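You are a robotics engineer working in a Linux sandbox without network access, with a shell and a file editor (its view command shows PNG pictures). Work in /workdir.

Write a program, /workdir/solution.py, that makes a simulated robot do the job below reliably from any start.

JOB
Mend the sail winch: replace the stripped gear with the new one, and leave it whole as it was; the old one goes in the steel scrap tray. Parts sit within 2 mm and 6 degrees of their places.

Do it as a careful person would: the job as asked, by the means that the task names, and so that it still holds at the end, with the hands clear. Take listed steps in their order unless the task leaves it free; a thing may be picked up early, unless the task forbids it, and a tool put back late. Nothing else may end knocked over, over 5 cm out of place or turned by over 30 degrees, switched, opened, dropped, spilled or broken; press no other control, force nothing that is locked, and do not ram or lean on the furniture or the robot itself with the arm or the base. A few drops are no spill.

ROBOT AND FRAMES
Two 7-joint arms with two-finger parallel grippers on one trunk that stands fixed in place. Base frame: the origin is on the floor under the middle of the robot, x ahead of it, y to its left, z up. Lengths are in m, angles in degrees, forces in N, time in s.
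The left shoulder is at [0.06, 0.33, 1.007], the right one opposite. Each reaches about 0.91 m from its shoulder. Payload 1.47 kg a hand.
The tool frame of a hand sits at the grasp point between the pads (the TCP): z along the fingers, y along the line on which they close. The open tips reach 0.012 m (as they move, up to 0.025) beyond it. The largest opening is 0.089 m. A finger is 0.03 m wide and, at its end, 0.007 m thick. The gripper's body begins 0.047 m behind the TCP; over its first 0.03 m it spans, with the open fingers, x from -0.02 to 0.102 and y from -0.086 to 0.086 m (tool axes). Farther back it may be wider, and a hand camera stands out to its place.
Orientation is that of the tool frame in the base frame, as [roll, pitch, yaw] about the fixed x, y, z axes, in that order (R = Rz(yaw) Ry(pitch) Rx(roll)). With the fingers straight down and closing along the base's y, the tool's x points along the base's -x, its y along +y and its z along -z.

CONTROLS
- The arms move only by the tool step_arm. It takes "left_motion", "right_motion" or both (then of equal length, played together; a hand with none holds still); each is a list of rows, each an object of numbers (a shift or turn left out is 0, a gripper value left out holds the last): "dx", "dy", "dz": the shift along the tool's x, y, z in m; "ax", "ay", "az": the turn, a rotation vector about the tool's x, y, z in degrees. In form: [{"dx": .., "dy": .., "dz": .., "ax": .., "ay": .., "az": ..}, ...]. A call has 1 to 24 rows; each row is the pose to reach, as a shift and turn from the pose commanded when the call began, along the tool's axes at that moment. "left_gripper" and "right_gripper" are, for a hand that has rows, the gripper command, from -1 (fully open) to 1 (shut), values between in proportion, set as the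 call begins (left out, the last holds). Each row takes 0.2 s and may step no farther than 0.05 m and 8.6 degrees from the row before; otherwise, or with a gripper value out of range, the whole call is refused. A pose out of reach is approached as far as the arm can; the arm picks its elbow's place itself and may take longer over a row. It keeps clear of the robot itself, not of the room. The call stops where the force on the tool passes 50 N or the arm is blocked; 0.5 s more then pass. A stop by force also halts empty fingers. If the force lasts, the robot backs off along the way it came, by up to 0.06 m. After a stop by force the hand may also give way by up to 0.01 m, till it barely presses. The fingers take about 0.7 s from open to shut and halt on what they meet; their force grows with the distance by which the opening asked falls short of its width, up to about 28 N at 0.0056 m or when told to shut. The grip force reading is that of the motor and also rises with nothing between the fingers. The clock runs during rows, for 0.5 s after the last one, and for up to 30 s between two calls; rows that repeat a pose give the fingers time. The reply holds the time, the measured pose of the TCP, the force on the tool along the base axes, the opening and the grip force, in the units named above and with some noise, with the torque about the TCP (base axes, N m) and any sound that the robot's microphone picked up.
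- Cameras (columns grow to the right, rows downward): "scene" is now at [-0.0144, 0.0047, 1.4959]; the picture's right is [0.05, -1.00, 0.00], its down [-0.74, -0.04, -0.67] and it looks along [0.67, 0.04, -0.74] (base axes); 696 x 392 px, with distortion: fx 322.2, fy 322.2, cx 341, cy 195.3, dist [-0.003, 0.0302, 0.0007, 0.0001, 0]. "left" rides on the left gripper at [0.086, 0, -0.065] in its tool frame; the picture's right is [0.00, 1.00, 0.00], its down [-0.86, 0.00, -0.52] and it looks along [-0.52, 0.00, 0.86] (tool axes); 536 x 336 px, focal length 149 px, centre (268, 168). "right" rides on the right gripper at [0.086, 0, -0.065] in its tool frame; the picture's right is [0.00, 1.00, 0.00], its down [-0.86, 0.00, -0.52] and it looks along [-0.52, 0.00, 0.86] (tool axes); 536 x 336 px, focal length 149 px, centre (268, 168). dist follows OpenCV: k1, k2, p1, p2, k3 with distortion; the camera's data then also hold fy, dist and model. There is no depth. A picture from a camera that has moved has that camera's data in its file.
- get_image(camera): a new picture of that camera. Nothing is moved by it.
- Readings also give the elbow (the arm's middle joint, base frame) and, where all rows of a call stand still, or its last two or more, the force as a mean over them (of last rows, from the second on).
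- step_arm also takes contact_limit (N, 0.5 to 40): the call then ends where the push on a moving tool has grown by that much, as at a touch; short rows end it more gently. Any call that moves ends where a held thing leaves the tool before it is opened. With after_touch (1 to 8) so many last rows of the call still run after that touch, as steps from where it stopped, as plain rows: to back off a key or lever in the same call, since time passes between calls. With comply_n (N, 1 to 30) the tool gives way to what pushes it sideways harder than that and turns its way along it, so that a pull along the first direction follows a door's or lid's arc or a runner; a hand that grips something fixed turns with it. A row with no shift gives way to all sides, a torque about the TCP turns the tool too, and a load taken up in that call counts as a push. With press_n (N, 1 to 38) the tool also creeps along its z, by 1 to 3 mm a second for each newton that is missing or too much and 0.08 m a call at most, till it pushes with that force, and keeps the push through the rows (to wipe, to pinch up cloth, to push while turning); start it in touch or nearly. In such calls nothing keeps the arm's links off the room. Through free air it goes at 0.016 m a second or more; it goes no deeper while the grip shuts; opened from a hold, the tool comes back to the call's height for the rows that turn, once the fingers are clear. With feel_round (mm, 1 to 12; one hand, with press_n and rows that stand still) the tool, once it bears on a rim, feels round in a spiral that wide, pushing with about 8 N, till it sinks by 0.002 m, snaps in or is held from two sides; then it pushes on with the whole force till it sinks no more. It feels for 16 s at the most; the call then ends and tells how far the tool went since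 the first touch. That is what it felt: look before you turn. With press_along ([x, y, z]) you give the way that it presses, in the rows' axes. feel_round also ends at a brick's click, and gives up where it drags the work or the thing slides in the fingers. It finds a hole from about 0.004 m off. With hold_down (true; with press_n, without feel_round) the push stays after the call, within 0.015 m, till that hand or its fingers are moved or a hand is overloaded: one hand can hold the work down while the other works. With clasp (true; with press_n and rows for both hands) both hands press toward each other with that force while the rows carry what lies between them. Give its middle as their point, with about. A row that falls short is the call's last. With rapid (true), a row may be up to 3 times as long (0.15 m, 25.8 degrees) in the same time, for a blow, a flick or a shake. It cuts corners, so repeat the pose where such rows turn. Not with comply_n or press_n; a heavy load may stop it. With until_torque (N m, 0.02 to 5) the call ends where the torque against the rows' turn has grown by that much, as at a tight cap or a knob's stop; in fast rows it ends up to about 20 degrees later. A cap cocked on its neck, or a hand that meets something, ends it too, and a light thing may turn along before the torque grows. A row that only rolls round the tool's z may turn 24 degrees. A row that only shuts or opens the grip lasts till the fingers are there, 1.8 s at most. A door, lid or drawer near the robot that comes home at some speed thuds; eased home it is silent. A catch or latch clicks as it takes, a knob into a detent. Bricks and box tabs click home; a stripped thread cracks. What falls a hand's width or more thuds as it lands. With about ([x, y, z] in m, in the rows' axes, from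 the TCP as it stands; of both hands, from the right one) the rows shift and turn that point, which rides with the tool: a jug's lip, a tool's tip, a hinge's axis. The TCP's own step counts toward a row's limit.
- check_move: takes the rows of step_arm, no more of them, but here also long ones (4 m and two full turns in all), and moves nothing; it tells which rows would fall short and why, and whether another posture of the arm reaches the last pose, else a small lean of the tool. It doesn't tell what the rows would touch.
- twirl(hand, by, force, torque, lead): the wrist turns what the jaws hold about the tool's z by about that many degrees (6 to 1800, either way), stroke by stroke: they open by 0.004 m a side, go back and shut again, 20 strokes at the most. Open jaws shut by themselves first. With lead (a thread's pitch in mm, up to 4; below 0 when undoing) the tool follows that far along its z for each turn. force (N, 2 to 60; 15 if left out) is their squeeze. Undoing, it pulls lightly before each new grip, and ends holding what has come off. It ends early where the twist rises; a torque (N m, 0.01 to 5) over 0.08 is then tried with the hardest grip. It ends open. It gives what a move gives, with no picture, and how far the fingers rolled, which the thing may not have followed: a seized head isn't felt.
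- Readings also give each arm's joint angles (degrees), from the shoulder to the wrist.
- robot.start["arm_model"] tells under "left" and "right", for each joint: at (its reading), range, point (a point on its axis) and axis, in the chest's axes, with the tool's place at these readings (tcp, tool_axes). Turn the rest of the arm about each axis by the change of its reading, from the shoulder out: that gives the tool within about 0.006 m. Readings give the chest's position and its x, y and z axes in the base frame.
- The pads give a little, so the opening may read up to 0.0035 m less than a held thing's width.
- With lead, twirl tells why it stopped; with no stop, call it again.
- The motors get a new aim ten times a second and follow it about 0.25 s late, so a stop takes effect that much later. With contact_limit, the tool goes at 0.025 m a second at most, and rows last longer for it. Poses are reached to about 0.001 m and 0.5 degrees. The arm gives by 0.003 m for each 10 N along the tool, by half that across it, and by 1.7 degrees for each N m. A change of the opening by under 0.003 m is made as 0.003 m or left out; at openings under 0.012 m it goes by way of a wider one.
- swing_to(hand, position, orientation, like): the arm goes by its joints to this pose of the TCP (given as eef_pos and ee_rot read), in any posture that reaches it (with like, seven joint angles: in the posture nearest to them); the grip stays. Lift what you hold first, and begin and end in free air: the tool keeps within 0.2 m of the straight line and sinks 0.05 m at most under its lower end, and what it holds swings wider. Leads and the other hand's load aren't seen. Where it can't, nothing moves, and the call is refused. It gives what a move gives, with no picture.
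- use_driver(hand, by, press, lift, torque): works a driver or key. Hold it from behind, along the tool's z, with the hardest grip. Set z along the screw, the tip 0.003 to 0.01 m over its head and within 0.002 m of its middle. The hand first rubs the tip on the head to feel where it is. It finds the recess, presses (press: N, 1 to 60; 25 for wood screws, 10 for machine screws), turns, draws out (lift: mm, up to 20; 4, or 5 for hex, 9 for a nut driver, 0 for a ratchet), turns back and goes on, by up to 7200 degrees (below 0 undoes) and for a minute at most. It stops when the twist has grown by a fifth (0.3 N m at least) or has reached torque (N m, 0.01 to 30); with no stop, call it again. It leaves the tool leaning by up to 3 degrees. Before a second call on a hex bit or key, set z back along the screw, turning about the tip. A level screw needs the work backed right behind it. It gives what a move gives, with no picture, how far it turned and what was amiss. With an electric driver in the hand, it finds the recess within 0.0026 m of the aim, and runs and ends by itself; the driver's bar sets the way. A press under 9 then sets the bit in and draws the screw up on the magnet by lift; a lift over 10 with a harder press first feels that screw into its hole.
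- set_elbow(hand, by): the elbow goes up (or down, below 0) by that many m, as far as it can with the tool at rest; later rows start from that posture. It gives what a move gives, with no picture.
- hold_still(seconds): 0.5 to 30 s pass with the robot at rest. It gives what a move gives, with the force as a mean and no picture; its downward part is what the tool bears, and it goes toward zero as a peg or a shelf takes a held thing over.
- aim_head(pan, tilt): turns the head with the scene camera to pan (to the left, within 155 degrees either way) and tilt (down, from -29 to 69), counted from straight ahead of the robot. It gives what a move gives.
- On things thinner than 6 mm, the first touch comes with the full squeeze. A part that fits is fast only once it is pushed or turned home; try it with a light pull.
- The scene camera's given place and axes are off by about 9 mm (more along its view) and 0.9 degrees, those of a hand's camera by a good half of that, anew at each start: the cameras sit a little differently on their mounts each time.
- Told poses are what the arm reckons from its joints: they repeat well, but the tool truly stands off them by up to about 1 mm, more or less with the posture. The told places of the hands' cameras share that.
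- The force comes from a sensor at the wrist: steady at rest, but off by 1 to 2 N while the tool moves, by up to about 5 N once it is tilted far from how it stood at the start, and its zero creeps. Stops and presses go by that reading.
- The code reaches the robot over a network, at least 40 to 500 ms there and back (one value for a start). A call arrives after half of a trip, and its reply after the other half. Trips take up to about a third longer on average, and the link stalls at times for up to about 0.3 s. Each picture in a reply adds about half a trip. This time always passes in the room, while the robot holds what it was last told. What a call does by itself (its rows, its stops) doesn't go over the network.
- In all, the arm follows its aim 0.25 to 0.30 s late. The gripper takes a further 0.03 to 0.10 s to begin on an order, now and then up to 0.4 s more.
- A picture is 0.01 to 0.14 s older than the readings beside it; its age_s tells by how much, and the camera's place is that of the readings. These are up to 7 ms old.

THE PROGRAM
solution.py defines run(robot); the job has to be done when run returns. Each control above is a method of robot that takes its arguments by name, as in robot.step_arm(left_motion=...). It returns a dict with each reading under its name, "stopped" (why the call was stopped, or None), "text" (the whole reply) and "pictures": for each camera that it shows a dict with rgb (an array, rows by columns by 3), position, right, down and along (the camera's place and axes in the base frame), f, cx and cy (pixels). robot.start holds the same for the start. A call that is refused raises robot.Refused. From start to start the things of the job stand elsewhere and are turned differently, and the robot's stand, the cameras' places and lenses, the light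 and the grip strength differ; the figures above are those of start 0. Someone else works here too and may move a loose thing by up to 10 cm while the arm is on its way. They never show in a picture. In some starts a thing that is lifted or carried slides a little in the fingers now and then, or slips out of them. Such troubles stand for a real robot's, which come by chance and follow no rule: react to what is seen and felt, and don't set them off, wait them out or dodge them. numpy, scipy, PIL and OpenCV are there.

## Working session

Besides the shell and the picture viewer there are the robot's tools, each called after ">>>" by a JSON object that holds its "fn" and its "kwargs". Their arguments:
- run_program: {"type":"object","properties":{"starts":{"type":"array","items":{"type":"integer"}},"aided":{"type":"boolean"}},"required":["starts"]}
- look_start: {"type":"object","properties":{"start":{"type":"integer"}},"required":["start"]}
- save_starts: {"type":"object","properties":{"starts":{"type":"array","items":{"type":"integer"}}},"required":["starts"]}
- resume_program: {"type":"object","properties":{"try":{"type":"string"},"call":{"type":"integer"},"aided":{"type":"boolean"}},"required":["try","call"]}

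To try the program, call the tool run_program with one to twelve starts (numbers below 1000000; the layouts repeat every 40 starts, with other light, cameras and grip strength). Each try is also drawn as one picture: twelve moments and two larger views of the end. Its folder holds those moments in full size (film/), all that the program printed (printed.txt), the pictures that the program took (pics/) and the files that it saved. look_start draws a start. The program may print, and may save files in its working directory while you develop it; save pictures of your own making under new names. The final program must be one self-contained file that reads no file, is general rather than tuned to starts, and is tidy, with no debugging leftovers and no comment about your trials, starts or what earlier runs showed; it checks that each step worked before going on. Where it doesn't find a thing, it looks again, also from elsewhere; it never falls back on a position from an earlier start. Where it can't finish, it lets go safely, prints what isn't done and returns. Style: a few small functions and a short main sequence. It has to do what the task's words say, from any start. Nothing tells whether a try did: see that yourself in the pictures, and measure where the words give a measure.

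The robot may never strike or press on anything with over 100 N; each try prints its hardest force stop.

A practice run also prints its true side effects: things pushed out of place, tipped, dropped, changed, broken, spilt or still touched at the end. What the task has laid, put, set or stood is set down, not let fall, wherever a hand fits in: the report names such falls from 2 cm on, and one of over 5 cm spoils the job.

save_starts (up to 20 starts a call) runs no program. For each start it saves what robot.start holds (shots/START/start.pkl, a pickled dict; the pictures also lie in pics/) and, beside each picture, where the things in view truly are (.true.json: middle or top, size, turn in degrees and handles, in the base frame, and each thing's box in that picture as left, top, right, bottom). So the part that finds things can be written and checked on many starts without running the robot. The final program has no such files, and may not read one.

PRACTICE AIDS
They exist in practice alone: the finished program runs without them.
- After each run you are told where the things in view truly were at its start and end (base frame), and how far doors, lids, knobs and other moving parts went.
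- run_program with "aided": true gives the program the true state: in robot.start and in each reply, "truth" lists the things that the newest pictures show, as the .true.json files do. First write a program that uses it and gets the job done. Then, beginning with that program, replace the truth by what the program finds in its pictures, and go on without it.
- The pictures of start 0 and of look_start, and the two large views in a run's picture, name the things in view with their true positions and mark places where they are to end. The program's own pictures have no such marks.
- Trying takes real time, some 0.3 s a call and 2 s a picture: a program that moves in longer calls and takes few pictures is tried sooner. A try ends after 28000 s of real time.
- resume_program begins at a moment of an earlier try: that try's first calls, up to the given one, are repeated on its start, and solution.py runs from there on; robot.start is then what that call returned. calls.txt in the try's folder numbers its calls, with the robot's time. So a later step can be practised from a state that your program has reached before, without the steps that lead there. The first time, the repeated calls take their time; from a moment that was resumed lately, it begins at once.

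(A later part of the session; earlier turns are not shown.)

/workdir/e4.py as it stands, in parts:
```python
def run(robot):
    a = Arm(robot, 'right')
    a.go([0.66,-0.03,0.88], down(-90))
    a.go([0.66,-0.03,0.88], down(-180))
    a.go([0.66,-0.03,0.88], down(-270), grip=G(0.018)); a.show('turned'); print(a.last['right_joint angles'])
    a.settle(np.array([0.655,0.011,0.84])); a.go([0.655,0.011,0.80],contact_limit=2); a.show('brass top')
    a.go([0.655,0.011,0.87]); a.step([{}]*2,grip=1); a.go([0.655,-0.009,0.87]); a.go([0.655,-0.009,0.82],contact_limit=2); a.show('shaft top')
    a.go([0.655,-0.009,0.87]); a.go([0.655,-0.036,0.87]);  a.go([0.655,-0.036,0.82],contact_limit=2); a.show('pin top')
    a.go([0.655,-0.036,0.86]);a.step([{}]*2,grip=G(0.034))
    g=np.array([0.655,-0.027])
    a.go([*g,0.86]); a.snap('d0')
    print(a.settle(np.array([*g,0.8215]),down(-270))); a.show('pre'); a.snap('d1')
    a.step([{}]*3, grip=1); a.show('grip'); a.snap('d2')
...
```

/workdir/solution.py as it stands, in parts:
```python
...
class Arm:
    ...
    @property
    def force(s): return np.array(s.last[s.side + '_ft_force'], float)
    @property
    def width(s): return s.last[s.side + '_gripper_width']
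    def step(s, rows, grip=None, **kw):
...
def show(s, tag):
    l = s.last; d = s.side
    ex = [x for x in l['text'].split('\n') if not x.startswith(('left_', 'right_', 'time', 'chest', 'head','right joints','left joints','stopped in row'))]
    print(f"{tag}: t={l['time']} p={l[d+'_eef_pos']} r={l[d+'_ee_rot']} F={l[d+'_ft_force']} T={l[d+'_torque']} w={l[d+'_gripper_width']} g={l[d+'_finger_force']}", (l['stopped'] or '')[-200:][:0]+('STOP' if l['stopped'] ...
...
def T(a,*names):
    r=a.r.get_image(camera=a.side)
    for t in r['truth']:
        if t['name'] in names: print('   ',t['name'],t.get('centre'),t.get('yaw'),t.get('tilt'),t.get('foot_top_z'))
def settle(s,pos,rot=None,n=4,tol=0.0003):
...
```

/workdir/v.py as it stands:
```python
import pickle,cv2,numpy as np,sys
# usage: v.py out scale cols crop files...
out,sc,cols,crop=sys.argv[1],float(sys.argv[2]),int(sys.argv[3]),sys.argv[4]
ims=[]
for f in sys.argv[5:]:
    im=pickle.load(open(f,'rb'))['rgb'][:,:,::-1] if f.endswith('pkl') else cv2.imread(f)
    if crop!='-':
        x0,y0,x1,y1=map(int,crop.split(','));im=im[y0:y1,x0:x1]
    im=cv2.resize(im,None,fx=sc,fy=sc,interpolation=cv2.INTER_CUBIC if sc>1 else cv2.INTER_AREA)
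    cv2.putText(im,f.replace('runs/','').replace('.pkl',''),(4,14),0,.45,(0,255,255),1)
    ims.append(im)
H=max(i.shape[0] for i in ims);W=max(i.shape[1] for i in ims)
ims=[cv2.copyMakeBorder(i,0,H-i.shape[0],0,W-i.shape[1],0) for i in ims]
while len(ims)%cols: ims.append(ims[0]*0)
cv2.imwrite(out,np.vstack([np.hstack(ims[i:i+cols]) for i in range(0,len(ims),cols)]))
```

>>> {"fn": "resume_program", "kwargs": {"try": "runs/010_start0", "call": 363, "aided": true}}

```text
start 0: the program ran to its end; ended at 668 s after 126 calls; force stops 0; side effects: none; picture: runs/011_start0/film.png
truly, at the start (base frame, m): new gear middle [0.68, -0.199, 0.767], turned -56.0 degrees; gear cover middle [0.655, -0.03, 0.798], turned -90.0 degrees; winch drum middle [0.655, -0.009, 0.818], turned -90.0 degrees; steel scrap tray top [0.675, 0.13, 0.744], turned -90.0 degrees; battery hatch middle [0.582, 0.309, 0.751], turned -90.0 degrees; steel scrap tray middle [0.675, 0.13, 0.75], turned -90.0 degrees; crystal holder middle [0.695, 0.267, 0.761], turned -90.0 degrees; crystal block middle [0.695, 0.267, 0.748], turned -90.0 degrees; radio module middle [0.69, 0.335, 0.754], turned -90.0 degrees
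truly, at the end (base frame, m): gear cover middle [0.655, -0.03, 0.798], turned -90.0 degrees; winch drum middle [0.655, -0.009, 0.818], turned -101.0 degrees; stripped gear middle [0.74, 0.001, 0.747], turned -72.0 degrees; steel scrap tray top [0.675, 0.13, 0.744], turned -90.0 degrees; peg block middle [0.678, -0.201, 0.755], turned -56.0 degrees; leaflet middle [0.868, -0.011, 0.873], turned -96.0 degrees; steel scrap tray middle [0.675, 0.13, 0.75], turned -90.0 degrees; battery hatch middle [0.582, 0.309, 0.751], turned -90.0 degrees; crystal holder middle [0.695, 0.267, 0.761], turned -90.0 degrees; crystal block middle [0.695, 0.267, 0.748], turned -90.0 degrees
-0.04, 0.0, 0.01] w=0.0375 g=28.1 STOP 
    winch drum [0.655, -0.007, 0.826] -101.0 1 [0.818, 0.834]
  feel: t=603.3 p=[0.6551, -0.0088, 0.8402] r=[-179.8, 0.3, -90.3] F=[-0.1, 0.5, 0.9] T=[-0.03, -0.04, 0.01] w=0.0375 g=27.8 STOP ['the right tool went since the first touch: [-0.0001, -0.002, -0.0064]']
    stopped in row 3 (right hand): it sank and bears again, or is held from two sides; the commanded pose is now the measured one
    winch drum [0.655, -0.009, 0.82] -101.0 2 [0.811, 0.828]
    winch drum [0.655, -0.009, 0.819] -101.0 0 [0.812, 0.827]
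  touch: t=610.9 p=[0.6551, -0.0086, 0.8524] r=[179.9, 0.1, -90.0] F=[0.2, 0.0, 0.9] T=[0.01, -0.03, 0.01] w=0.0156 g=0.1 STOP 
  press 10: t=612.8 p=[0.6556, -0.0084, 0.8522] r=[-179.9, 0.0, -89.9] F=[-1.6, -0.3, 8.5] T=[0.01, 0.05, 0.01] w=0.0156 g=0.3  
  press 18: t=614.7 p=[0.6553, -0.0086, 0.8511] r=[-179.6, 0.2, -89.9] F=[-1.3, 0.2, 16.0] T=[-0.08, 0.12, 0.0] w=0.0156 g=0.0  ['heard: snap']
  press 26: t=616.6 p=[0.6554, -0.0086, 0.851] r=[-179.8, 0.2, -89.8] F=[-0.9, -0.5, 25.1] T=[-0.14, 0.06, 0.0] w=0.0159 g=0.2  
    winch drum [0.655, -0.009, 0.818] -100.0 0 [0.811, 0.826]
  tug: t=625.7 p=[0.6553, -0.0086, 0.838] r=[180.0, 0.3, -90.2] F=[0.1, 0.4, 0.0] T=[-0.01, 0.0, 0.02] w=0.0375 g=27.7 STOP 
  pulled: t=628.2 p=[0.6555, -0.0093, 0.856] r=[-179.9, 0.3, -90.2] F=[-0.1, 0.6, -0.3] T=[-0.07, -0.04, 0.02] w=0.0375 g=27.7  ['heard: pop']
2.5,0 [ 0.6569 -0.009   0.8514]: t=632.8 p=[0.6566, -0.0088, 0.8454] r=[179.7, 0.0, -90.0] F=[-0.5, 0.4, 0.0] T=[-0.05, -0.05, 0.02] w=0.0375 g=27.8 STOP 
    winch drum [0.656, -0.009, 0.825] -100.0 0 [0.818, 0.833]
  feel: t=639.3 p=[0.6554, -0.0088, 0.8394] r=[179.9, 0.1, -90.0] F=[-0.1, 1.5, 0.6] T=[-0.06, -0.03, 0.02] w=0.0375 g=27.4 STOP ['the right tool went since the first touch: [-0.0015, -0.0002, -0.0063]']
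    stopped in row 3 (right hand): it sank and bears again, or is held from two sides; the commanded pose is now the measured one
    winch drum [0.655, -0.009, 0.819] -100.0 0 [0.812, 0.827]
  press 10: t=641.5 p=[0.6554, -0.0087, 0.8392] r=[-179.7, 0.3, -90.0] F=[-1.2, 0.6, 9.4] T=[-0.06, 0.03, 0.02] w=0.0375 g=28.0  
  press 18: t=643.3 p=[0.6553, -0.0088, 0.8378] r=[-179.4, 0.5, -89.9] F=[-1.0, 0.1, 16.6] T=[-0.08, 0.03, 0.05] w=0.0375 g=27.8  ['heard: snap']
  press 26: t=645.2 p=[0.655, -0.009, 0.8371] r=[-178.9, 0.8, -89.9] F=[-1.5, -0.1, 24.1] T=[-0.04, 0.03, 0.06] w=0.0375 g=27.9  
    winch drum [0.655, -0.009, 0.818] -101.0 0 [0.811, 0.826]
```

```bash
cd /workdir; R=runs/011_start0; cat $R/printed.txt | sed 's/T=\[[^]]*\]//; s/t=[0-9.]* //; s/; the commanded.*//; s/w=.* g=[0-9.]*//' | cut -c1-220 | head -45; python3 v.py z.png 1.5 2 - $R/h{0,1}.pkl $R/f{1,2}.pkl
```

```text
touch: p=[0.6548, -0.03, 0.8367] r=[180.0, 0.2, -89.8] F=[-0.3, 0.3, 1.4]   STOP 
    gear cover [0.655, -0.03, 0.799] -90.0 0 [0.787, 0.811]
  press 10: p=[0.6553, -0.0295, 0.8365] r=[-179.9, 0.0, -90.0] F=[-0.7, 0.4, 8.9]    
  press 18: p=[0.6558, -0.0298, 0.8354] r=[-179.5, 0.1, -90.0] F=[-1.7, -0.8, 16.8]    ['heard: snap']
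  press 26: p=[0.6559, -0.0298, 0.8352] r=[-179.7, 0.2, -90.1] F=[-2.2, -0.5, 26.5]    
after: p=[0.656, -0.0298, 0.8352] r=[-179.8, 0.2, -90.2] F=[-1.7, -0.7, 26.0]    
    gear cover [0.655, -0.03, 0.798] -90.0 0 [0.786, 0.81]
grip: p=[0.5646, 0.0209, 0.7683] r=[179.7, 0.1, -90.4] F=[-0.3, 0.6, -0.1]    
    winch drum [0.655, -0.008, 0.84] -99.0 1 [0.832, 0.847]
0,0 [ 0.6556 -0.0092  0.85  ]: p=[0.6552, -0.0091, 0.84] r=[179.8, 0.1, -89.9] F=[0.7, 0.5, 0.6]   STOP 
    winch drum [0.655, -0.009, 0.819] -99.0 0 [0.812, 0.827]
  press 10: p=[0.6554, -0.009, 0.8398] r=[-179.8, 0.2, -89.9] F=[-0.2, -0.8, 8.0]    
  press 18: p=[0.6551, -0.0093, 0.8385] r=[-179.4, 0.5, -89.9] F=[0.2, -0.3, 16.0]    ['heard: snap']
  press 26: p=[0.6548, -0.0094, 0.8374] r=[-178.9, 0.9, -89.8] F=[-0.6, 0.5, 23.6]    
    winch drum [0.655, -0.009, 0.818] -99.0 0 [0.811, 0.826]
  tug: p=[0.6552, -0.0087, 0.8389] r=[180.0, -0.4, -90.0] F=[0.2, 0.5, -0.2]   STOP 
  pulled: p=[0.6544, -0.0089, 0.8569] r=[180.0, -0.4, -90.0] F=[-0.3, 0.7, -0.4]    ['heard: pop']
1,1 [ 0.6556 -0.0086  0.8511]: p=[0.6558, -0.0088, 0.8455] r=[180.0, 0.1, -90.0] F=[-0.4, 0.4, 0.1]   STOP 
    winch drum [0.655, -0.009, 0.825] -100.0 0 [0.817, 0.832]
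  feel: p=[0.6553, -0.0091, 0.8402] r=[-179.9, 0.2, -90.0] F=[-0.4, 0.6, -0.1]   STOP ['the right tool went since the first touch: [-0.0005, -0.0003, -0.0055]']
    stopped in row 3 (right hand): it sank and bears again, or is held from two sides
    winch drum [0.655, -0.009, 0.819] -100.0 0 [0.812, 0.827]
    winch drum [0.655, -0.009, 0.819] -100.0 0 [0.812, 0.827]
  touch: p=[0.6551, -0.009, 0.8523] r=[-179.9, 0.2, -89.9] F=[-0.1, 0.4, 1.0]   STOP 
  press 10: p=[0.6557, -0.0088, 0.8522] r=[-179.9, -0.1, -89.9] F=[-2.3, -0.2, 9.7]    
  press 18: p=[0.6552, -0.0091, 0.8511] r=[-179.5, 0.1, -89.9] F=[0.0, 0.8, 15.9]    ['heard: snap']
  press 26: p=[0.6555, -0.0091, 0.851] r=[-179.9, 0.2, -90.2] F=[-1.1, -0.2, 24.8]    
    winch drum [0.655, -0.009, 0.818] -100.0 0 [0.811, 0.826]
  tug: p=[0.6552, -0.0095, 0.8379] r=[-179.7, 0.0, -89.9] F=[0.3, 0.9, 0.0]   STOP 
  pulled: p=[0.6544, -0.0095, 0.8556] r=[-179.8, 0.0, -89.9] F=[-0.1, 0.3, -0.5]    ['heard: pop']
-1.5,-1 [ 0.6534 -0.01    0.8513]: p=[0.6541, -0.0096, 0.8456] r=[179.9, 0.0, -90.4] F=[0.3, 0.2, 0.1]   STOP 
    winch drum [0.654, -0.009, 0.826] -100.0 0 [0.818, 0.833]
  feel: p=[0.6553, -0.0094, 0.8394] r=[-179.9, 0.3, -90.0] F=[-0.2, 0.5, 0.3]   STOP ['the right tool went since the first touch: [0.001, 0.0, -0.0058]']
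    stopped in row 3 (right hand): it sank and bears again, or is held from two sides
    winch drum [0.655, -0.009, 0.819] -100.0 0 [0.812, 0.827]
  press 10: p=[0.6553, -0.0095, 0.8391] r=[-179.4, 0.5, -90.0] F=[0.2, 0.6, 9.2]    
  press 18: p=[0.6553, -0.0097, 0.8377] r=[-179.6, 0.4, -89.9] F=[-2.3, -1.0, 16.3]    ['heard: snap']
  press 26: p=[0.6551, -0.0097, 0.8371] r=[-179.1, 0.8, -89.8] F=[-0.2, 0.5, 23.6]    
    winch drum [0.655, -0.009, 0.818] -100.0 0 [0.811, 0.826]
  tug: p=[0.6551, -0.0085, 0.839] r=[179.9, 0.0, -90.2] F=[0.5, 0.9, -0.3]   STOP 
  pulled: p=[0.6557, -0.0089, 0.8578] r=[179.9, -0.1, -90.3] F=[-0.3, 0.4, -0.5]    ['heard: pop']
0,2.5 [ 0.6549 -0.0064  0.8519]: p=[0.6552, -0.0071, 0.8466] r=[179.9, -0.1, -90.3] F=[0.1, 0.0, -0.4]   STOP 
    winch drum [0.655, -0.007, 0.826] -101.0 1 [0.818, 0.834]
  feel: p=[0.6551, -0.0088, 0.8402] r=[-179.8, 0.3, -90.3] F=[-0.1, 0.5, 0.9]   STOP ['the right tool went since the first touch: [-0.0001, -0.002, -0.0064]']
    stopped in row 3 (right hand): it sank and bears again, or is held from two sides
```

View /workdir/z.png

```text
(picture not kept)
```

```bash
cd /workdir; ls; ls runs; cat > m.py <<'E'
import pickle,cv2,numpy as np,sys,json
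def rect(p,x0,x1,y0,y1,z,res):
    X,Y=np.meshgrid(np.arange(x1,x0,-res),np.arange(y1,y0,-res),indexing='ij')
    P=np.stack([X,Y,X*0+z],-1)-p['position']
    d=P@p['along']; u=P@p['right']/d*p['f']+p['cx']; v=P@p['down']/d*p['f']+p['cy']
    u[d<0]=-9
    return cv2.remap(p['rgb'][:,:,::-1].copy(),u.astype('f4'),v.astype('f4'),cv2.INTER_LINEAR)
ims=[]
for s in [2,4,5,7,8,9,16,19,24,27,30,33]:
    d=pickle.load(open(f'shots/{s}/start.pkl','rb'))
    im=rect(d['pictures']['left'],0.2,1.0,-0.6,0.7,0.74,0.003)
    cv2.putText(im,str(s),(5,20),0,.7,(0,255,255),2)
    ims.append(im)
cv2.imwrite('m.png',np.vstack([np.hstack(ims[i*4:i*4+4]) for i in range(3)]))
B=[];W=[]
for s in range(40):
    d=pickle.load(open(f'shots/{s}/start.pkl','rb'))
    for c in ['left','right','scene']:
        im=d['pictures'][c]['rgb'].astype(float)+2
        g=(im[...,1]>1.12*im[...,0])&(im[...,1]>1.08*im[...,2])&(im[...,1]>40)
        b=np.median(im[g],0); B.append([b[0]/b[1],b[2]/b[1],b[1],g.mean(),d['pictures'][c]['f']])
B=np.array(B).reshape(40,3,5)
for i in range(3): print(np.round(B[:,i].min(0),2),np.round(B[:,i].max(0),2))
E
python3 m.py
```

```text
e1.py
e2.py
e3.py
e4.py
e5.py
e6.py
e7.py
e8.py
lib0.py
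m.png
m.py
pics
runs
shots
solution.py
start0
tab.py
v.py
z.png
002_start1
004_start0
005_start0
006_start0
007_start0
008_start0
009_start0
010_start0
011_start0
[7.800e-01 7.000e-01 8.900e+01 5.000e-02 1.487e+02] [  0.88   0.87 136.     0.18 148.7 ]
[  0.77   0.54  84.     0.   148.7 ] [8.800e-01 8.600e-01 1.320e+02 1.300e-01 1.487e+02]
[  0.77   0.6   62.     0.   234.5 ] [8.70e-01 8.40e-01 1.40e+02 9.00e-02 3.26e+02]
```

View /workdir/m.png

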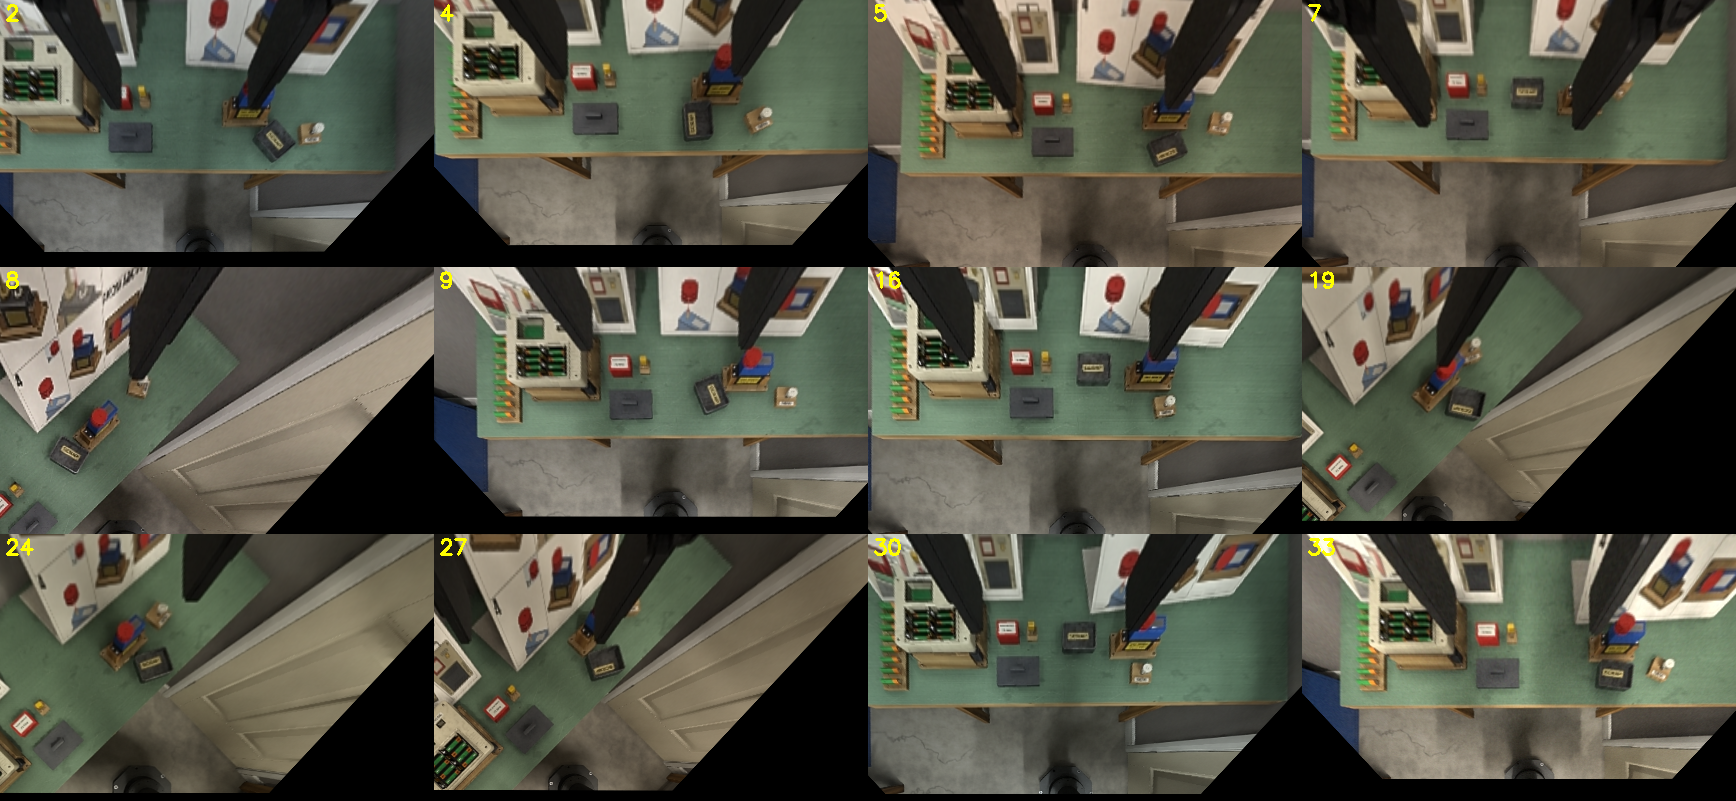

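```bash
cd /workdir; cat > aided.py <<'E'
import pickle
import cv2
import numpy as np
from scipy.spatial.transform import Rotation as Rot

SHOULDER = {'left': np.array([0.06, 0.33, 1.007]), 'right': np.array([0.06, -0.33, 1.007])}
TIP = 0.0255
UP = np.array([0.0, 0.0, 1.0])
NAME = dict(drum='winch drum', cover='gear cover', old='stripped gear', new='new gear', tray='steel scrap tray')
PART = dict(drum=dict(width=0.0375, grip=0.0025, seat=(0.021, 0.071), top=0.015),
            cover=dict(width=0.036, grip=0.007, seat=(0.0, 0.046), top=0.024),
            old=dict(width=0.0227, grip=0.0067, seat=(0.003, 0.049), top=0.012),
            new=dict(width=0.0227, grip=0.0067, seat=(0.003, 0.049), top=0.012))

class Trouble(Exception): pass
def unit(h): return np.array([np.cos(np.radians(h)), np.sin(np.radians(h)), 0.0])
def bearing(v): return np.degrees(np.arctan2(v[1], v[0]))
def wrap(a, p=360): return (a + p / 2) % p - p / 2
def attitude(heading, lean=0.0): return Rot.from_euler('ZY', [heading, 180 - lean], degrees=True)

class Hand:
    def __init__(self, robot, side):
        self.robot, self.side, self.reply = robot, side, robot.start
        self.heard = ''; self.n = 0
    def read(self, n): return np.array(self.reply[f'{self.side}_{n}'], float)
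    pos = property(lambda s: s.read('eef_pos'))
    rot = property(lambda s: Rot.from_euler('xyz', s.read('ee_rot'), degrees=True))
    width = property(lambda s: float(s.read('gripper_width')))
    heading = property(lambda s: bearing(s.rot.apply([0, 1, 0])) - 90)
    lean = property(lambda s: np.degrees(np.arcsin(s.rot.apply(UP) @ unit(s.heading))))
    def step(self, rows, opening=None, **kw):
        if opening is not None: kw[f'{self.side}_gripper'] = float(np.clip(1 - 2 * opening / 0.089, -1, 1))
        self.reply = self.robot.step_arm(**{f'{self.side}_motion': rows}, **kw)
        ex = [x for x in self.reply['text'].split('\n') if not x.startswith(('left_', 'right_', 'time', 'chest', 'head','right joints','left joints','stopped in row'))]
        if ex: print('      ', self.reply['time'], ex)
        if self.reply['stopped'] and 'as much as' not in self.reply['stopped']: print('      ', self.reply['stopped'][:150])
        self.heard += self.reply['text']
        return self.reply['stopped']
    def show(s, tag):
        print(f"{tag}: t={s.reply['time']} p={s.pos} h={s.heading:.1f} l={s.lean:.1f} F={s.read('ft_force')} w={s.width} g={s.read('finger_force')} j={s.read('joint angles').round().astype(int).tolist()}")
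    def twist(self, pos, heading):
        return ((1 if self.side == 'left' else -1) * (heading - bearing(pos - SHOULDER[self.side]))) % 360
    def reaches(self, pos, heading, lean):
        z = attitude(heading, lean).apply(UP)
        arm = pos - 0.247 * z - SHOULDER[self.side]
        out = arm - z * (arm @ z)
        return np.linalg.norm(arm - 0.076 * out / np.linalg.norm(out)) < 0.639 and 20 < self.twist(pos, heading) < 340
    def lean_for(self, pos, heading):
        return next((l for l in sorted(range(-30, 31, 2), key=abs) if self.reaches(pos, heading, l)), None)
    def go(self, pos, heading=None, lean=0.0, opening=None, within=0.003, **kw):
        heading = self.heading if heading is None else heading
        for _ in range(6):
            turn = wrap(heading - self.heading)
            now = self.read('joint angles')[6] + 180
            want = (self.twist(pos, heading) - now) * (1 if self.side == 'left' else -1)
            turn += 360 * round((want - turn) / 360)
            n = int(max(np.linalg.norm(pos - self.pos) / 0.03, np.hypot(turn, lean - self.lean) / 7.5)) + 1
            rows = []
            for k in np.arange(1, min(n, 22) + 1) / n:
                rot = attitude(self.heading + k * turn, self.lean + k * (lean - self.lean))
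                row = np.r_[self.rot.inv().apply(k * (pos - self.pos)), (self.rot.inv() * rot).as_rotvec(degrees=True)]
                rows.append(dict(zip(('dx', 'dy', 'dz', 'ax', 'ay', 'az'), row.tolist())))
            if self.step(rows, opening, **kw): return False
            opening = None
            if n <= 22 and np.abs(pos - self.pos).max() < within: return True
        if np.linalg.norm(pos - self.pos) > 0.004: raise Trouble(f'pose out of reach {pos} {heading} {lean}')
        return True
    def grip(self, opening): self.step([{}] * 3, opening)
    def look(self, tag, held=None):
        r = self.robot.get_image(camera=self.side); self.reply = r
        self.truth = {t['name']: t for t in r['truth'] if 'centre' in t}
        pickle.dump(dict(r['pictures'][self.side], truth=self.truth, side=self.side, tcp=self.pos, rot=self.rot.as_matrix(), width=self.width, time=r['time']), open(f'{self.n:02d}_{tag}.pkl', 'wb'))
        self.n += 1
        if held:
            t = self.truth.get(NAME[held])
            print('   inhand', tag, r['time'], t and (np.round(self.rot.inv().apply(np.array(t['centre']) - self.pos) * 1000, 1), round(wrap(t['yaw'] + 180 - self.heading), 1), t['tilt']), self.width)
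        return r['pictures'][self.side]
    def true(self, part):
        t = self.truth[NAME[part]]
        return np.array([*t['centre'][:2], t['foot_top_z'][0]]), t['yaw'] + 180

def hand_points(w):
    y = w / 2
    pts = [(x, s * yy, z) for s in (1, -1) for x, yy, z in [(a * b, yy, z) for a in (-1, 0, 1) for b, yy, z in [(0.015, y + 0.008, TIP), (0.015, y + 0.02, 0.0), (0.015, y + 0.035, -0.02), (0.025, y + 0.042, -0.047), (0.025, 0.02, -0.047)]]]
    return np.array(pts + [(x, yy, -0.047) for x in (0.05, 0.075, 0.102) for yy in (-0.018, 0.018)])

class Job:
    def __init__(self, robot):
        self.robot = robot
        t = {t['name']: t for t in robot.start['truth'] if 'centre' in t}['gear cover']
        self.at, self.axis = np.array([*t['centre'][:2], 0.74]), t['yaw'] + 180
        side = min(SHOULDER, key=lambda s: np.linalg.norm(SHOULDER[s] - self.at))
        other = Hand(robot, 'left' if side == 'right' else 'right')
        other.go(SHOULDER[other.side] * [0, 0.85, 0] + [0.33, 0, 1.12], 0)
        other.show('parked')
        self.hand = Hand(robot, side); self.hand.reply = other.reply
        self.taken = []
    def point(self, u, v=0.0, z=0.0): return self.at + u * unit(self.axis) + v * unit(self.axis + 90) + z * UP
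    def local(self, P): return (P - self.at) @ np.array([unit(self.axis), unit(self.axis + 90), UP]).T
    def rise(self, z=0.125):
        h = self.hand
        p = np.r_[h.pos[:2], self.at[2] + z]
        if h.pos[2] < p[2] - 0.003: h.go(p, h.heading, h.lean if h.reaches(p, h.heading, h.lean) else (h.lean_for(p, h.heading) or h.lean))
    def over(self, p, heading, lean=0.0, opening=None):
        self.rise()
        q = np.r_[p[:2], self.at[2] + 0.125]
        l = lean if self.hand.reaches(q, heading, lean) else (self.hand.lean_for(q, heading) or lean)
        self.hand.go(q, heading, l, opening)
    def overview(self):
        h = self.hand
        self.rise()
        h.go(self.point(0, 0.04, 0.22), self.axis + 90, h.lean_for(self.point(0, 0.04, 0.22), self.axis + 90), 0.089)
        p = h.look('overview')
        U, V = np.meshgrid(np.arange(-0.35, 0.35, 0.004), np.arange(-0.2, 0.25, 0.004), indexing='ij')
        self.grid = self.at + U[..., None] * unit(self.axis) + V[..., None] * unit(self.axis + 90)
        P = self.grid - p['position']; d = P @ p['along']
        im = cv2.remap(cv2.GaussianBlur(p['rgb'], (0, 0), 1.0), (P @ p['right'] / d * p['f'] + p['cx']).astype('f4'), (P @ p['down'] / d * p['f'] + p['cy']).astype('f4'), cv2.INTER_LINEAR).astype(float) + 1
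        green = (im[..., 1] > 1.07 * im[..., 0]) & (im[..., 1] > 1.07 * im[..., 2]) & (im[..., 1] > 25)
        green = cv2.medianBlur(green.astype('u1'), 3)
        self.room = cv2.distanceTransform(np.pad(green, 1), cv2.DIST_L2, 5)[1:-1, 1:-1] * 0.004
    def clearance(self, p, heading, lean, w):
        L = self.local(p + attitude(heading, lean).apply(hand_points(w)))
        winch = np.maximum(np.hypot(np.maximum(abs(L[:, 0]) - 0.055, 0), np.maximum(abs(L[:, 1]) - 0.02, 0)), L[:, 2] - 0.08)
        board = L[:, 1] + 0.11 + 0.4 * L[:, 2]
        return min(winch.min(), board.min())
    def plan(self, foot, grip, w, headings):
        best = None
        for hd in headings:
            for lean in sorted(range(-30, 31, 2), key=abs):
                p = foot + grip * UP - TIP * attitude(hd, lean).apply(UP)
                if self.hand.reaches(p + 0.02 * UP, hd, lean):
                    cost = abs(lean) / 4 + abs(wrap(hd - self.axis)) / 180 - 400 * min(self.clearance(p, hd, lean, w), 0.02)
                    if best is None or cost < best[0]: best = cost, p, hd, lean
                    break
        if best is None: raise Trouble('out of reach')
        print('  plan', np.round(best[0], 1), best[1:])
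        return best[1:]
    def spot(self):
        cost = np.linalg.norm(self.grid - self.point(0, 0.05), axis=-1) - 6 * np.minimum(self.room, 0.062)
        for i in np.argsort(cost, axis=None):
            p = self.grid.reshape(-1, 3)[i]
            if self.room.flat[i] > 0.04 and self.hand.reaches(p + 0.125 * UP, self.axis, 0) and self.clearance(p + 0.027 * UP, self.axis, 0, 0.055) > 0.015:
                print('  spot', self.local(p).round(3), self.room.flat[i]); return p
        raise Trouble('no spot')
    def seat_pose(self, part):
        u, z = PART[part]['seat']
        return self.point(u, 0, z + PART[part]['grip'] + TIP)
    def take_off(self, part):
        h = self.hand; P = PART[part]; p = self.seat_pose(part)
        self.over(p, self.axis, opening=P['width'] + 0.014); h.look('seat_' + part)
        if part == 'old':
            h.go(p + 0.02 * UP, self.axis, opening=0.012); h.go(p - 0.01 * UP, self.axis, contact_limit=2); h.show('  wheel top')
            h.go(p + 0.02 * UP, self.axis); h.grip(P['width'] + 0.014)
        h.go(p + 0.02 * UP, self.axis)
        h.go(p, self.axis, contact_limit=5); h.go(p, self.axis, within=0.0006)
        h.grip(0); h.show('  gripped ' + part); h.look('grip_' + part, part)
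        f = 0
        for i in range(12):
            h.step([{'dz': -0.0015}] * 2)
            if h.pos[2] > p[2] + 0.003: break
            f = h.read('ft_force')
        print('  pull force', f, i)
        self.rise(); h.look('lifted_' + part, part)
    def put(self, part, foot, headings):
        h = self.hand; P = PART[part]
        p, hd, lean = self.plan(foot, P['grip'], P['width'] + 0.014, headings)
        self.over(p, hd, lean); h.look('carry_' + part, part)
        h.go(p + 0.02 * UP, hd, lean); h.look('low_' + part, part)
        h.go(p - 0.006 * UP, hd, lean, contact_limit=2); h.show(f'  down {p[2]:.4f}')
        h.grip(P['width'] + 0.012); h.go(h.pos + 0.03 * UP, hd, lean); h.look('put_' + part, part)
    def pick(self, part):
        h = self.hand; P = PART[part]
        for _ in range(3):
            self.overview()
            foot, yaw = h.true(part); print('  at', part, self.local(foot).round(3), yaw, h.truth[NAME[part]]['tilt'])
            p, hd, lean = self.plan(foot, P['grip'], P['width'] + 0.02, [yaw] if part == 'cover' else self.axis + np.arange(0, 360, 15))
            self.over(p, hd, lean, P['width'] + 0.02); h.look('far_' + part)
            h.go(p + 0.03 * UP, hd, lean); h.look('near_' + part)
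            if NAME[part] not in h.truth or np.linalg.norm(h.true(part)[0] - foot) > 0.003: print('  MOVED', part); continue
            h.go(p, hd, lean, contact_limit=4); h.go(p, hd, lean, within=0.0006)
            h.grip(0); h.show('  gripped ' + part); h.look('grip_' + part, part)
            h.go(p + 0.025 * UP, hd, lean); h.look('lifted_' + part, part)
            if abs(h.width - P['width']) < 0.003: return lean
        raise Trouble('pick')
    def fit(self, part):
        h = self.hand; P = PART[part]; p = self.seat_pose(part)
        lean = self.pick(part)
        if abs(lean) > 2:
            self.put(part, self.spot(), [h.heading]); self.pick(part)
        hover = dict(new=0.021, cover=0.037, drum=0.012)[part]
        self.over(p, self.axis); h.look('over_' + part, part)
        h.go(p + hover * UP, self.axis, within=0.0006); h.look('hover_' + part, part)
        if h.width < 0.01: print('LOST'); return self.fit(part)
        h.go(p - 0.002 * UP, self.axis, contact_limit=3); h.show(f'  touch {p[2]:.4f}')
        if h.pos[2] > p[2] + 0.004:
            h.step([{}] * 3, press_n=4, feel_round=4); h.show('  felt')
        h.look('in_' + part, part)
        h.grip(P['width'] + 0.012)
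        top = self.point(P['seat'][0], 0, P['seat'][1] + P['top'] + TIP)
        h.go(top + 0.012 * UP, self.axis); h.look('released_' + part, part); h.grip(0.014)
        h.go(top - 0.004 * UP, self.axis, contact_limit=2); h.show(f'  top {top[2]:.4f}')
        if part != 'new':
            h.heard = ''
            for n in (8, 14, 20, 28, 38):
                h.step([{}] * 6, press_n=n, comply_n=2)
                if 'snap' in h.heard: break
            h.show(f'  pressed {n}')
        self.rise(); h.look('done_' + part)
    def survey(self):
        h = self.hand
        for d in ((180, 90, 0) if h.side == 'right' else (0, 90, 180)):
            p = self.point(0.005, 0, 0.125)
            h.go(np.r_[h.pos[:2], max(h.pos[2], 0.9)], h.heading, h.lean)
            h.go(p, self.axis + d, h.lean_for(p, self.axis + d), 0.089); h.show('view'); h.look(f'cal{d}')
        p = self.point(0.021, 0, 0.125)
        h.go(p, self.axis, opening=0.014); h.go(p - 0.025 * UP, self.axis, contact_limit=2); h.show('drum top')

def run(robot):
    j = Job(robot)
    try:
        h = j.hand
        h.look('first')
        h.go(j.point(0, 0.08, 0.22), j.axis + (180 if h.side == 'right' else 0), 0); h.look('high')
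        j.survey()
        for part in ('drum', 'cover'):
            j.overview(); s = j.spot(); j.take_off(part); j.put(part, s, [j.axis])
        j.overview(); tray, _ = h.true('tray'); j.take_off('old'); j.put('old', tray + 0.004 * UP, j.axis + np.arange(0, 360, 15))
        for part in ('new', 'cover', 'drum'): j.fit(part)
        j.overview()
    except (Trouble, KeyError) as e:
        print('TROUBLE', repr(e)); j.hand.show('at')
E
cp aided.py solution.py
cat > brief.sh <<'E'
#!/bin/bash
for d in "$@"; do echo "== $d"; cat $d/printed.txt; done
E
chmod +x brief.sh
```

```text
(no output)
```

>>> {"fn": "run_program", "kwargs": {"starts": [1], "aided": true}}

```text
start 1: the program crashed; ended at 2 s after 2 calls; force stops 0; side effects: none; picture: runs/012_start1/film.png
truly, at the start (base frame, m): new gear middle [0.667, -0.246, 0.767], turned -59.0 degrees; gear cover middle [0.705, -0.08, 0.798], turned -90.0 degrees; winch drum middle [0.705, -0.059, 0.818], turned -90.0 degrees; steel scrap tray top [0.725, 0.08, 0.744], turned -90.0 degrees; battery hatch middle [0.632, 0.259, 0.751], turned -90.0 degrees; steel scrap tray middle [0.725, 0.08, 0.75], turned -90.0 degrees; crystal holder middle [0.745, 0.217, 0.761], turned -90.0 degrees; crystal block middle [0.745, 0.217, 0.748], turned -90.0 degrees; radio module middle [0.74, 0.285, 0.754], turned -90.0 degrees
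truly, at the end (base frame, m): new gear middle [0.667, -0.246, 0.767], turned -59.0 degrees; gear cover middle [0.705, -0.08, 0.798], turned -90.0 degrees; winch drum middle [0.705, -0.059, 0.818], turned -90.0 degrees; steel scrap tray top [0.725, 0.08, 0.744], turned -90.0 degrees
parked: t=2.2 p=[0.3296 0.2813 1.1202] h=-0.0 l=0.2 F=[0.1 0.1 0.1] w=0.0889 g=0.1 j=[22, -39, -7, 125, -5, 93, -164]
TROUBLE KeyError('right_eef_pos')
Traceback (most recent call last):
  File "solution.py", line 222, in run
    h.look('first')
    ~~~~~~^^^^^^^^^
  File "solution.py", line 72, in look
    pickle.dump(dict(r['pictures'][self.side], truth=self.truth, side=self.side, tcp=self.pos, rot=self.rot.as_matrix(), width=self.width, time=r['time']), open(f'{self.n:02d}_{tag}.pkl', 'wb'))
                                                                                     ^^^^^^^^
  File "solution.py", line 26, in <lambda>
    pos = property(lambda s: s.read('eef_pos'))
                             ~~~~~~^^^^^^^^^^^
  File "solution.py", line 25, in read
    def read(self, n): return np.array(self.reply[f'{self.side}_{n}'], float)
                                       ~~~~~~~~~~^^^^^^^^^^^^^^^^^^^^
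KeyError: 'right_eef_pos'

During handling of the above exception, another exception occurred:

Traceback (most recent call last):
  File "solution.py", line 231, in run
    print('TROUBLE', repr(e)); j.hand.show('at')
                               ~~~~~~~~~~~^^^^^^
  File "solution.py", line 40, in show
    print(f"{tag}: t={s.reply['time']} p={s.pos} h={s.heading:.1f} l={s.lean:.1f} F={s.read('ft_force')} w={s.width} g={s.read('finger_force')} j={s.read('joint angles').round().astype(int).tolist()}")
                      ~~~~~~~^^^^^^^^
KeyError: 'time'
```

```bash
cd /workdir; cat runs/012_start1/printed.txt | sed 's/array//g; s/np.float64//g; s/  */ /g' | cut -c1-160 | head -62
```

```text
parked: t=2.2 p=[0.3296 0.2813 1.1202] h=-0.0 l=0.2 F=[0.1 0.1 0.1] w=0.0889 g=0.1 j=[22, -39, -7, 125, -5, 93, -164]
TROUBLE KeyError('right_eef_pos')
Traceback (most recent call last):
 File "solution.py", line 222, in run
 h.look('first')
 ~~~~~~^^^^^^^^^
 File "solution.py", line 72, in look
 pickle.dump(dict(r['pictures'][self.side], truth=self.truth, side=self.side, tcp=self.pos, rot=self.rot.as_matrix(), width=self.width, time=r['time']), open(f'
 ^^^^^^^^
 File "solution.py", line 26, in <lambda>
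 pos = property(lambda s: s.read('eef_pos'))
 ~~~~~~^^^^^^^^^^^
 File "solution.py", line 25, in read
 def read(self, n): return np.(self.reply[f'{self.side}_{n}'], float)
 ~~~~~~~~~~^^^^^^^^^^^^^^^^^^^^
KeyError: 'right_eef_pos'

During handling of the above exception, another exception occurred:

Traceback (most recent call last):
 File "solution.py", line 231, in run
 print('TROUBLE', repr(e)); j.hand.show('at')
 ~~~~~~~~~~~^^^^^^
 File "solution.py", line 40, in show
 print(f"{tag}: t={s.reply['time']} p={s.pos} h={s.heading:.1f} l={s.lean:.1f} F={s.read('ft_force')} w={s.width} g={s.read('finger_force')} j={s.read('joint an
 ~~~~~~~^^^^^^^^
KeyError: 'time'
```

```bash
cd /workdir; sed -i 's/r = self.robot.get_image(camera=self.side); self.reply = r/r = self.robot.get_image(camera=self.side); r["time"] = self.reply["time"]/' aided.py; cp aided.py solution.py
cat > brief.sh <<'E'
#!/bin/bash
for d in "$@"; do echo "== $d"; sed 's/array//g; s/np.float64//g; s/  */ /g' $d/printed.txt | cut -c1-170; done
E
```

```text
(no output)
```

>>> {"fn": "run_program", "kwargs": {"starts": [1], "aided": true}}

```text
start 1: the program ran to its end; ended at 252 s after 209 calls; force stops 0; side effects: none; picture: runs/013_start1/film.png
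truly, at the start (base frame, m): new gear middle [0.667, -0.246, 0.767], turned -59.0 degrees; gear cover middle [0.705, -0.08, 0.798], turned -90.0 degrees; winch drum middle [0.705, -0.059, 0.818], turned -90.0 degrees; steel scrap tray top [0.725, 0.08, 0.744], turned -90.0 degrees; battery hatch middle [0.632, 0.259, 0.751], turned -90.0 degrees; steel scrap tray middle [0.725, 0.08, 0.75], turned -90.0 degrees; crystal holder middle [0.745, 0.217, 0.761], turned -90.0 degrees; crystal block middle [0.745, 0.217, 0.748], turned -90.0 degrees; radio module middle [0.74, 0.285, 0.754], turned -90.0 degrees
truly, at the end (base frame, m): new gear middle [0.705, -0.077, 0.796], turned -60.0 degrees; gear cover middle [0.705, -0.08, 0.798], turned -90.0 degrees; winch drum middle [0.705, -0.059, 0.818], turned 0.0 degrees; stripped gear middle [0.728, 0.081, 0.751], turned 14.0 degrees; steel scrap tray top [0.726, 0.08, 0.744], turned -90.0 degrees; leaflet middle [0.893, -0.146, 0.873], turned -93.0 degrees; peg block middle [0.667, -0.245, 0.755], turned -59.0 degrees; steel scrap tray middle [0.726, 0.08, 0.75], turned -90.0 degrees; crystal holder middle [0.745, 0.217, 0.761], turned -90.0 degrees; crystal block middle [0.745, 0.217, 0.748], turned -90.0 degrees; battery hatch middle [0.632, 0.259, 0.751], turned -90.0 degrees; radio module middle [0.74, 0.285, 0.754], turned -90.0 degrees
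 l=-0.4 F=[-0.4 -0.4 -0.2] w=0.0361 g=27.9 j=[53, 41, -40, 104, 35, 47, 85]
   inhand grip_cover 171.2 (array([ 1.3, -0.7, 20.2]), np.float64(-0.1), 0) 0.0361
   inhand lifted_cover 172.2 (array([ 0.9, -1.1, 20. ]), np.float64(-0.1), 1) 0.0361
   inhand over_cover 175.3 (array([ 1.1,  0.3, 21.7]), np.float64(0.0), 1) 0.0361
   inhand hover_cover 176.3 (array([ 1. ,  0.2, 21.8]), np.float64(0.0), 1) 0.0361
  touch 0.8185: t=178.9 p=[ 0.7051 -0.0796  0.8203] h=-270.0 l=-0.3 F=[-0.4  0.1  0.8] w=0.0361 g=27.9 j=[39, 60, -35, 56, 32, 72, 98]
   inhand in_cover 178.9 (array([ 0.3,  0.1, 21.3]), np.float64(0.0), 0) 0.0361
   inhand released_cover 181.6 (array([ 0.3,  0.2, 49.2]), np.float64(0.0), 0) 0.0479
  top 0.8355: t=184.9 p=[ 0.7045 -0.0803  0.8366] h=-270.0 l=0.1 F=[-0.4 -0.2  0.8] w=0.0141 g=0.1 j=[38, 59, -35, 56, 31, 73, 99]
       192.4 ['heard: snap']
  pressed 28: t=192.4 p=[ 0.7043 -0.0801  0.8347] h=-270.0 l=-0.2 F=[-1.9 -0.9 26.6] w=0.0144 g=1.0 j=[39, 59, -35, 56, 31, 72, 99]
  at drum [0.001 0.107 0.   ] 90.0 0
  plan -7.5 (array([ 0.598, -0.079,  0.768]), np.float64(360.0), 0)
  gripped drum: t=210.5 p=[ 0.5979 -0.0793  0.7678] h=-0.4 l=-0.3 F=[-0.3 -0.2  0.1] w=0.038 g=28.3 j=[20, 38, 6, 97, -5, 45, -152]
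   inhand grip_drum 210.5 (array([-0.2,  0.3, 19.8]), np.float64(90.4), 0) 0.038
   inhand lifted_drum 211.7 (array([-0.1,  0.3, 19.7]), np.float64(89.9), 0) 0.038
   inhand over_drum 221.9 (array([-0.3,  0.2, 20.3]), np.float64(90.8), 0) 0.038
   inhand hover_drum 227.4 (array([-0.3, -0.6, 19.5]), np.float64(90.7), 0) 0.038
  touch 0.8390: t=228.9 p=[ 0.7051 -0.0595  0.8441] h=89.8 l=-0.0 F=[-0.3 -0.1 -0.1] w=0.038 g=27.6 j=[39, 62, -36, 50, 33, 76, 101]
       231.9 ['the right tool went since the first touch: [-0.0005, 0.0002, -0.0052]']
       stopped in row 3 (right hand): it sank and bears again, or is held from two sides; the commanded pose is now the measured one
  felt: t=231.9 p=[ 0.7048 -0.0593  0.8395] h=89.9 l=0.0 F=[-0.1  0.1  0.3] w=0.038 g=27.5 j=[39, 62, -36, 51, 33, 75, 101]
   inhand in_drum 231.9 (array([-0.3, -0.1, 20.5]), np.float64(90.1), 1) 0.038
   inhand released_drum 234.6 (array([-0.4,  0.5, 44.2]), np.float64(90.1), 0) 0.0486
  top 0.8515: t=237.7 p=[ 0.7051 -0.0583  0.852 ] h=89.9 l=0.0 F=[-0.2 -0.2  1.7] w=0.0141 g=0.1 j=[38, 61, -36, 49, 32, 77, 101]
       245.2 ['heard: snap']
  pressed 28: t=245.2 p=[ 0.7051 -0.0584  0.8509] h=-269.7 l=-0.2 F=[-1.5 -0.7 26.7] w=0.0141 g=1.0 j=[39, 61, -36, 50, 32, 76, 101]
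```

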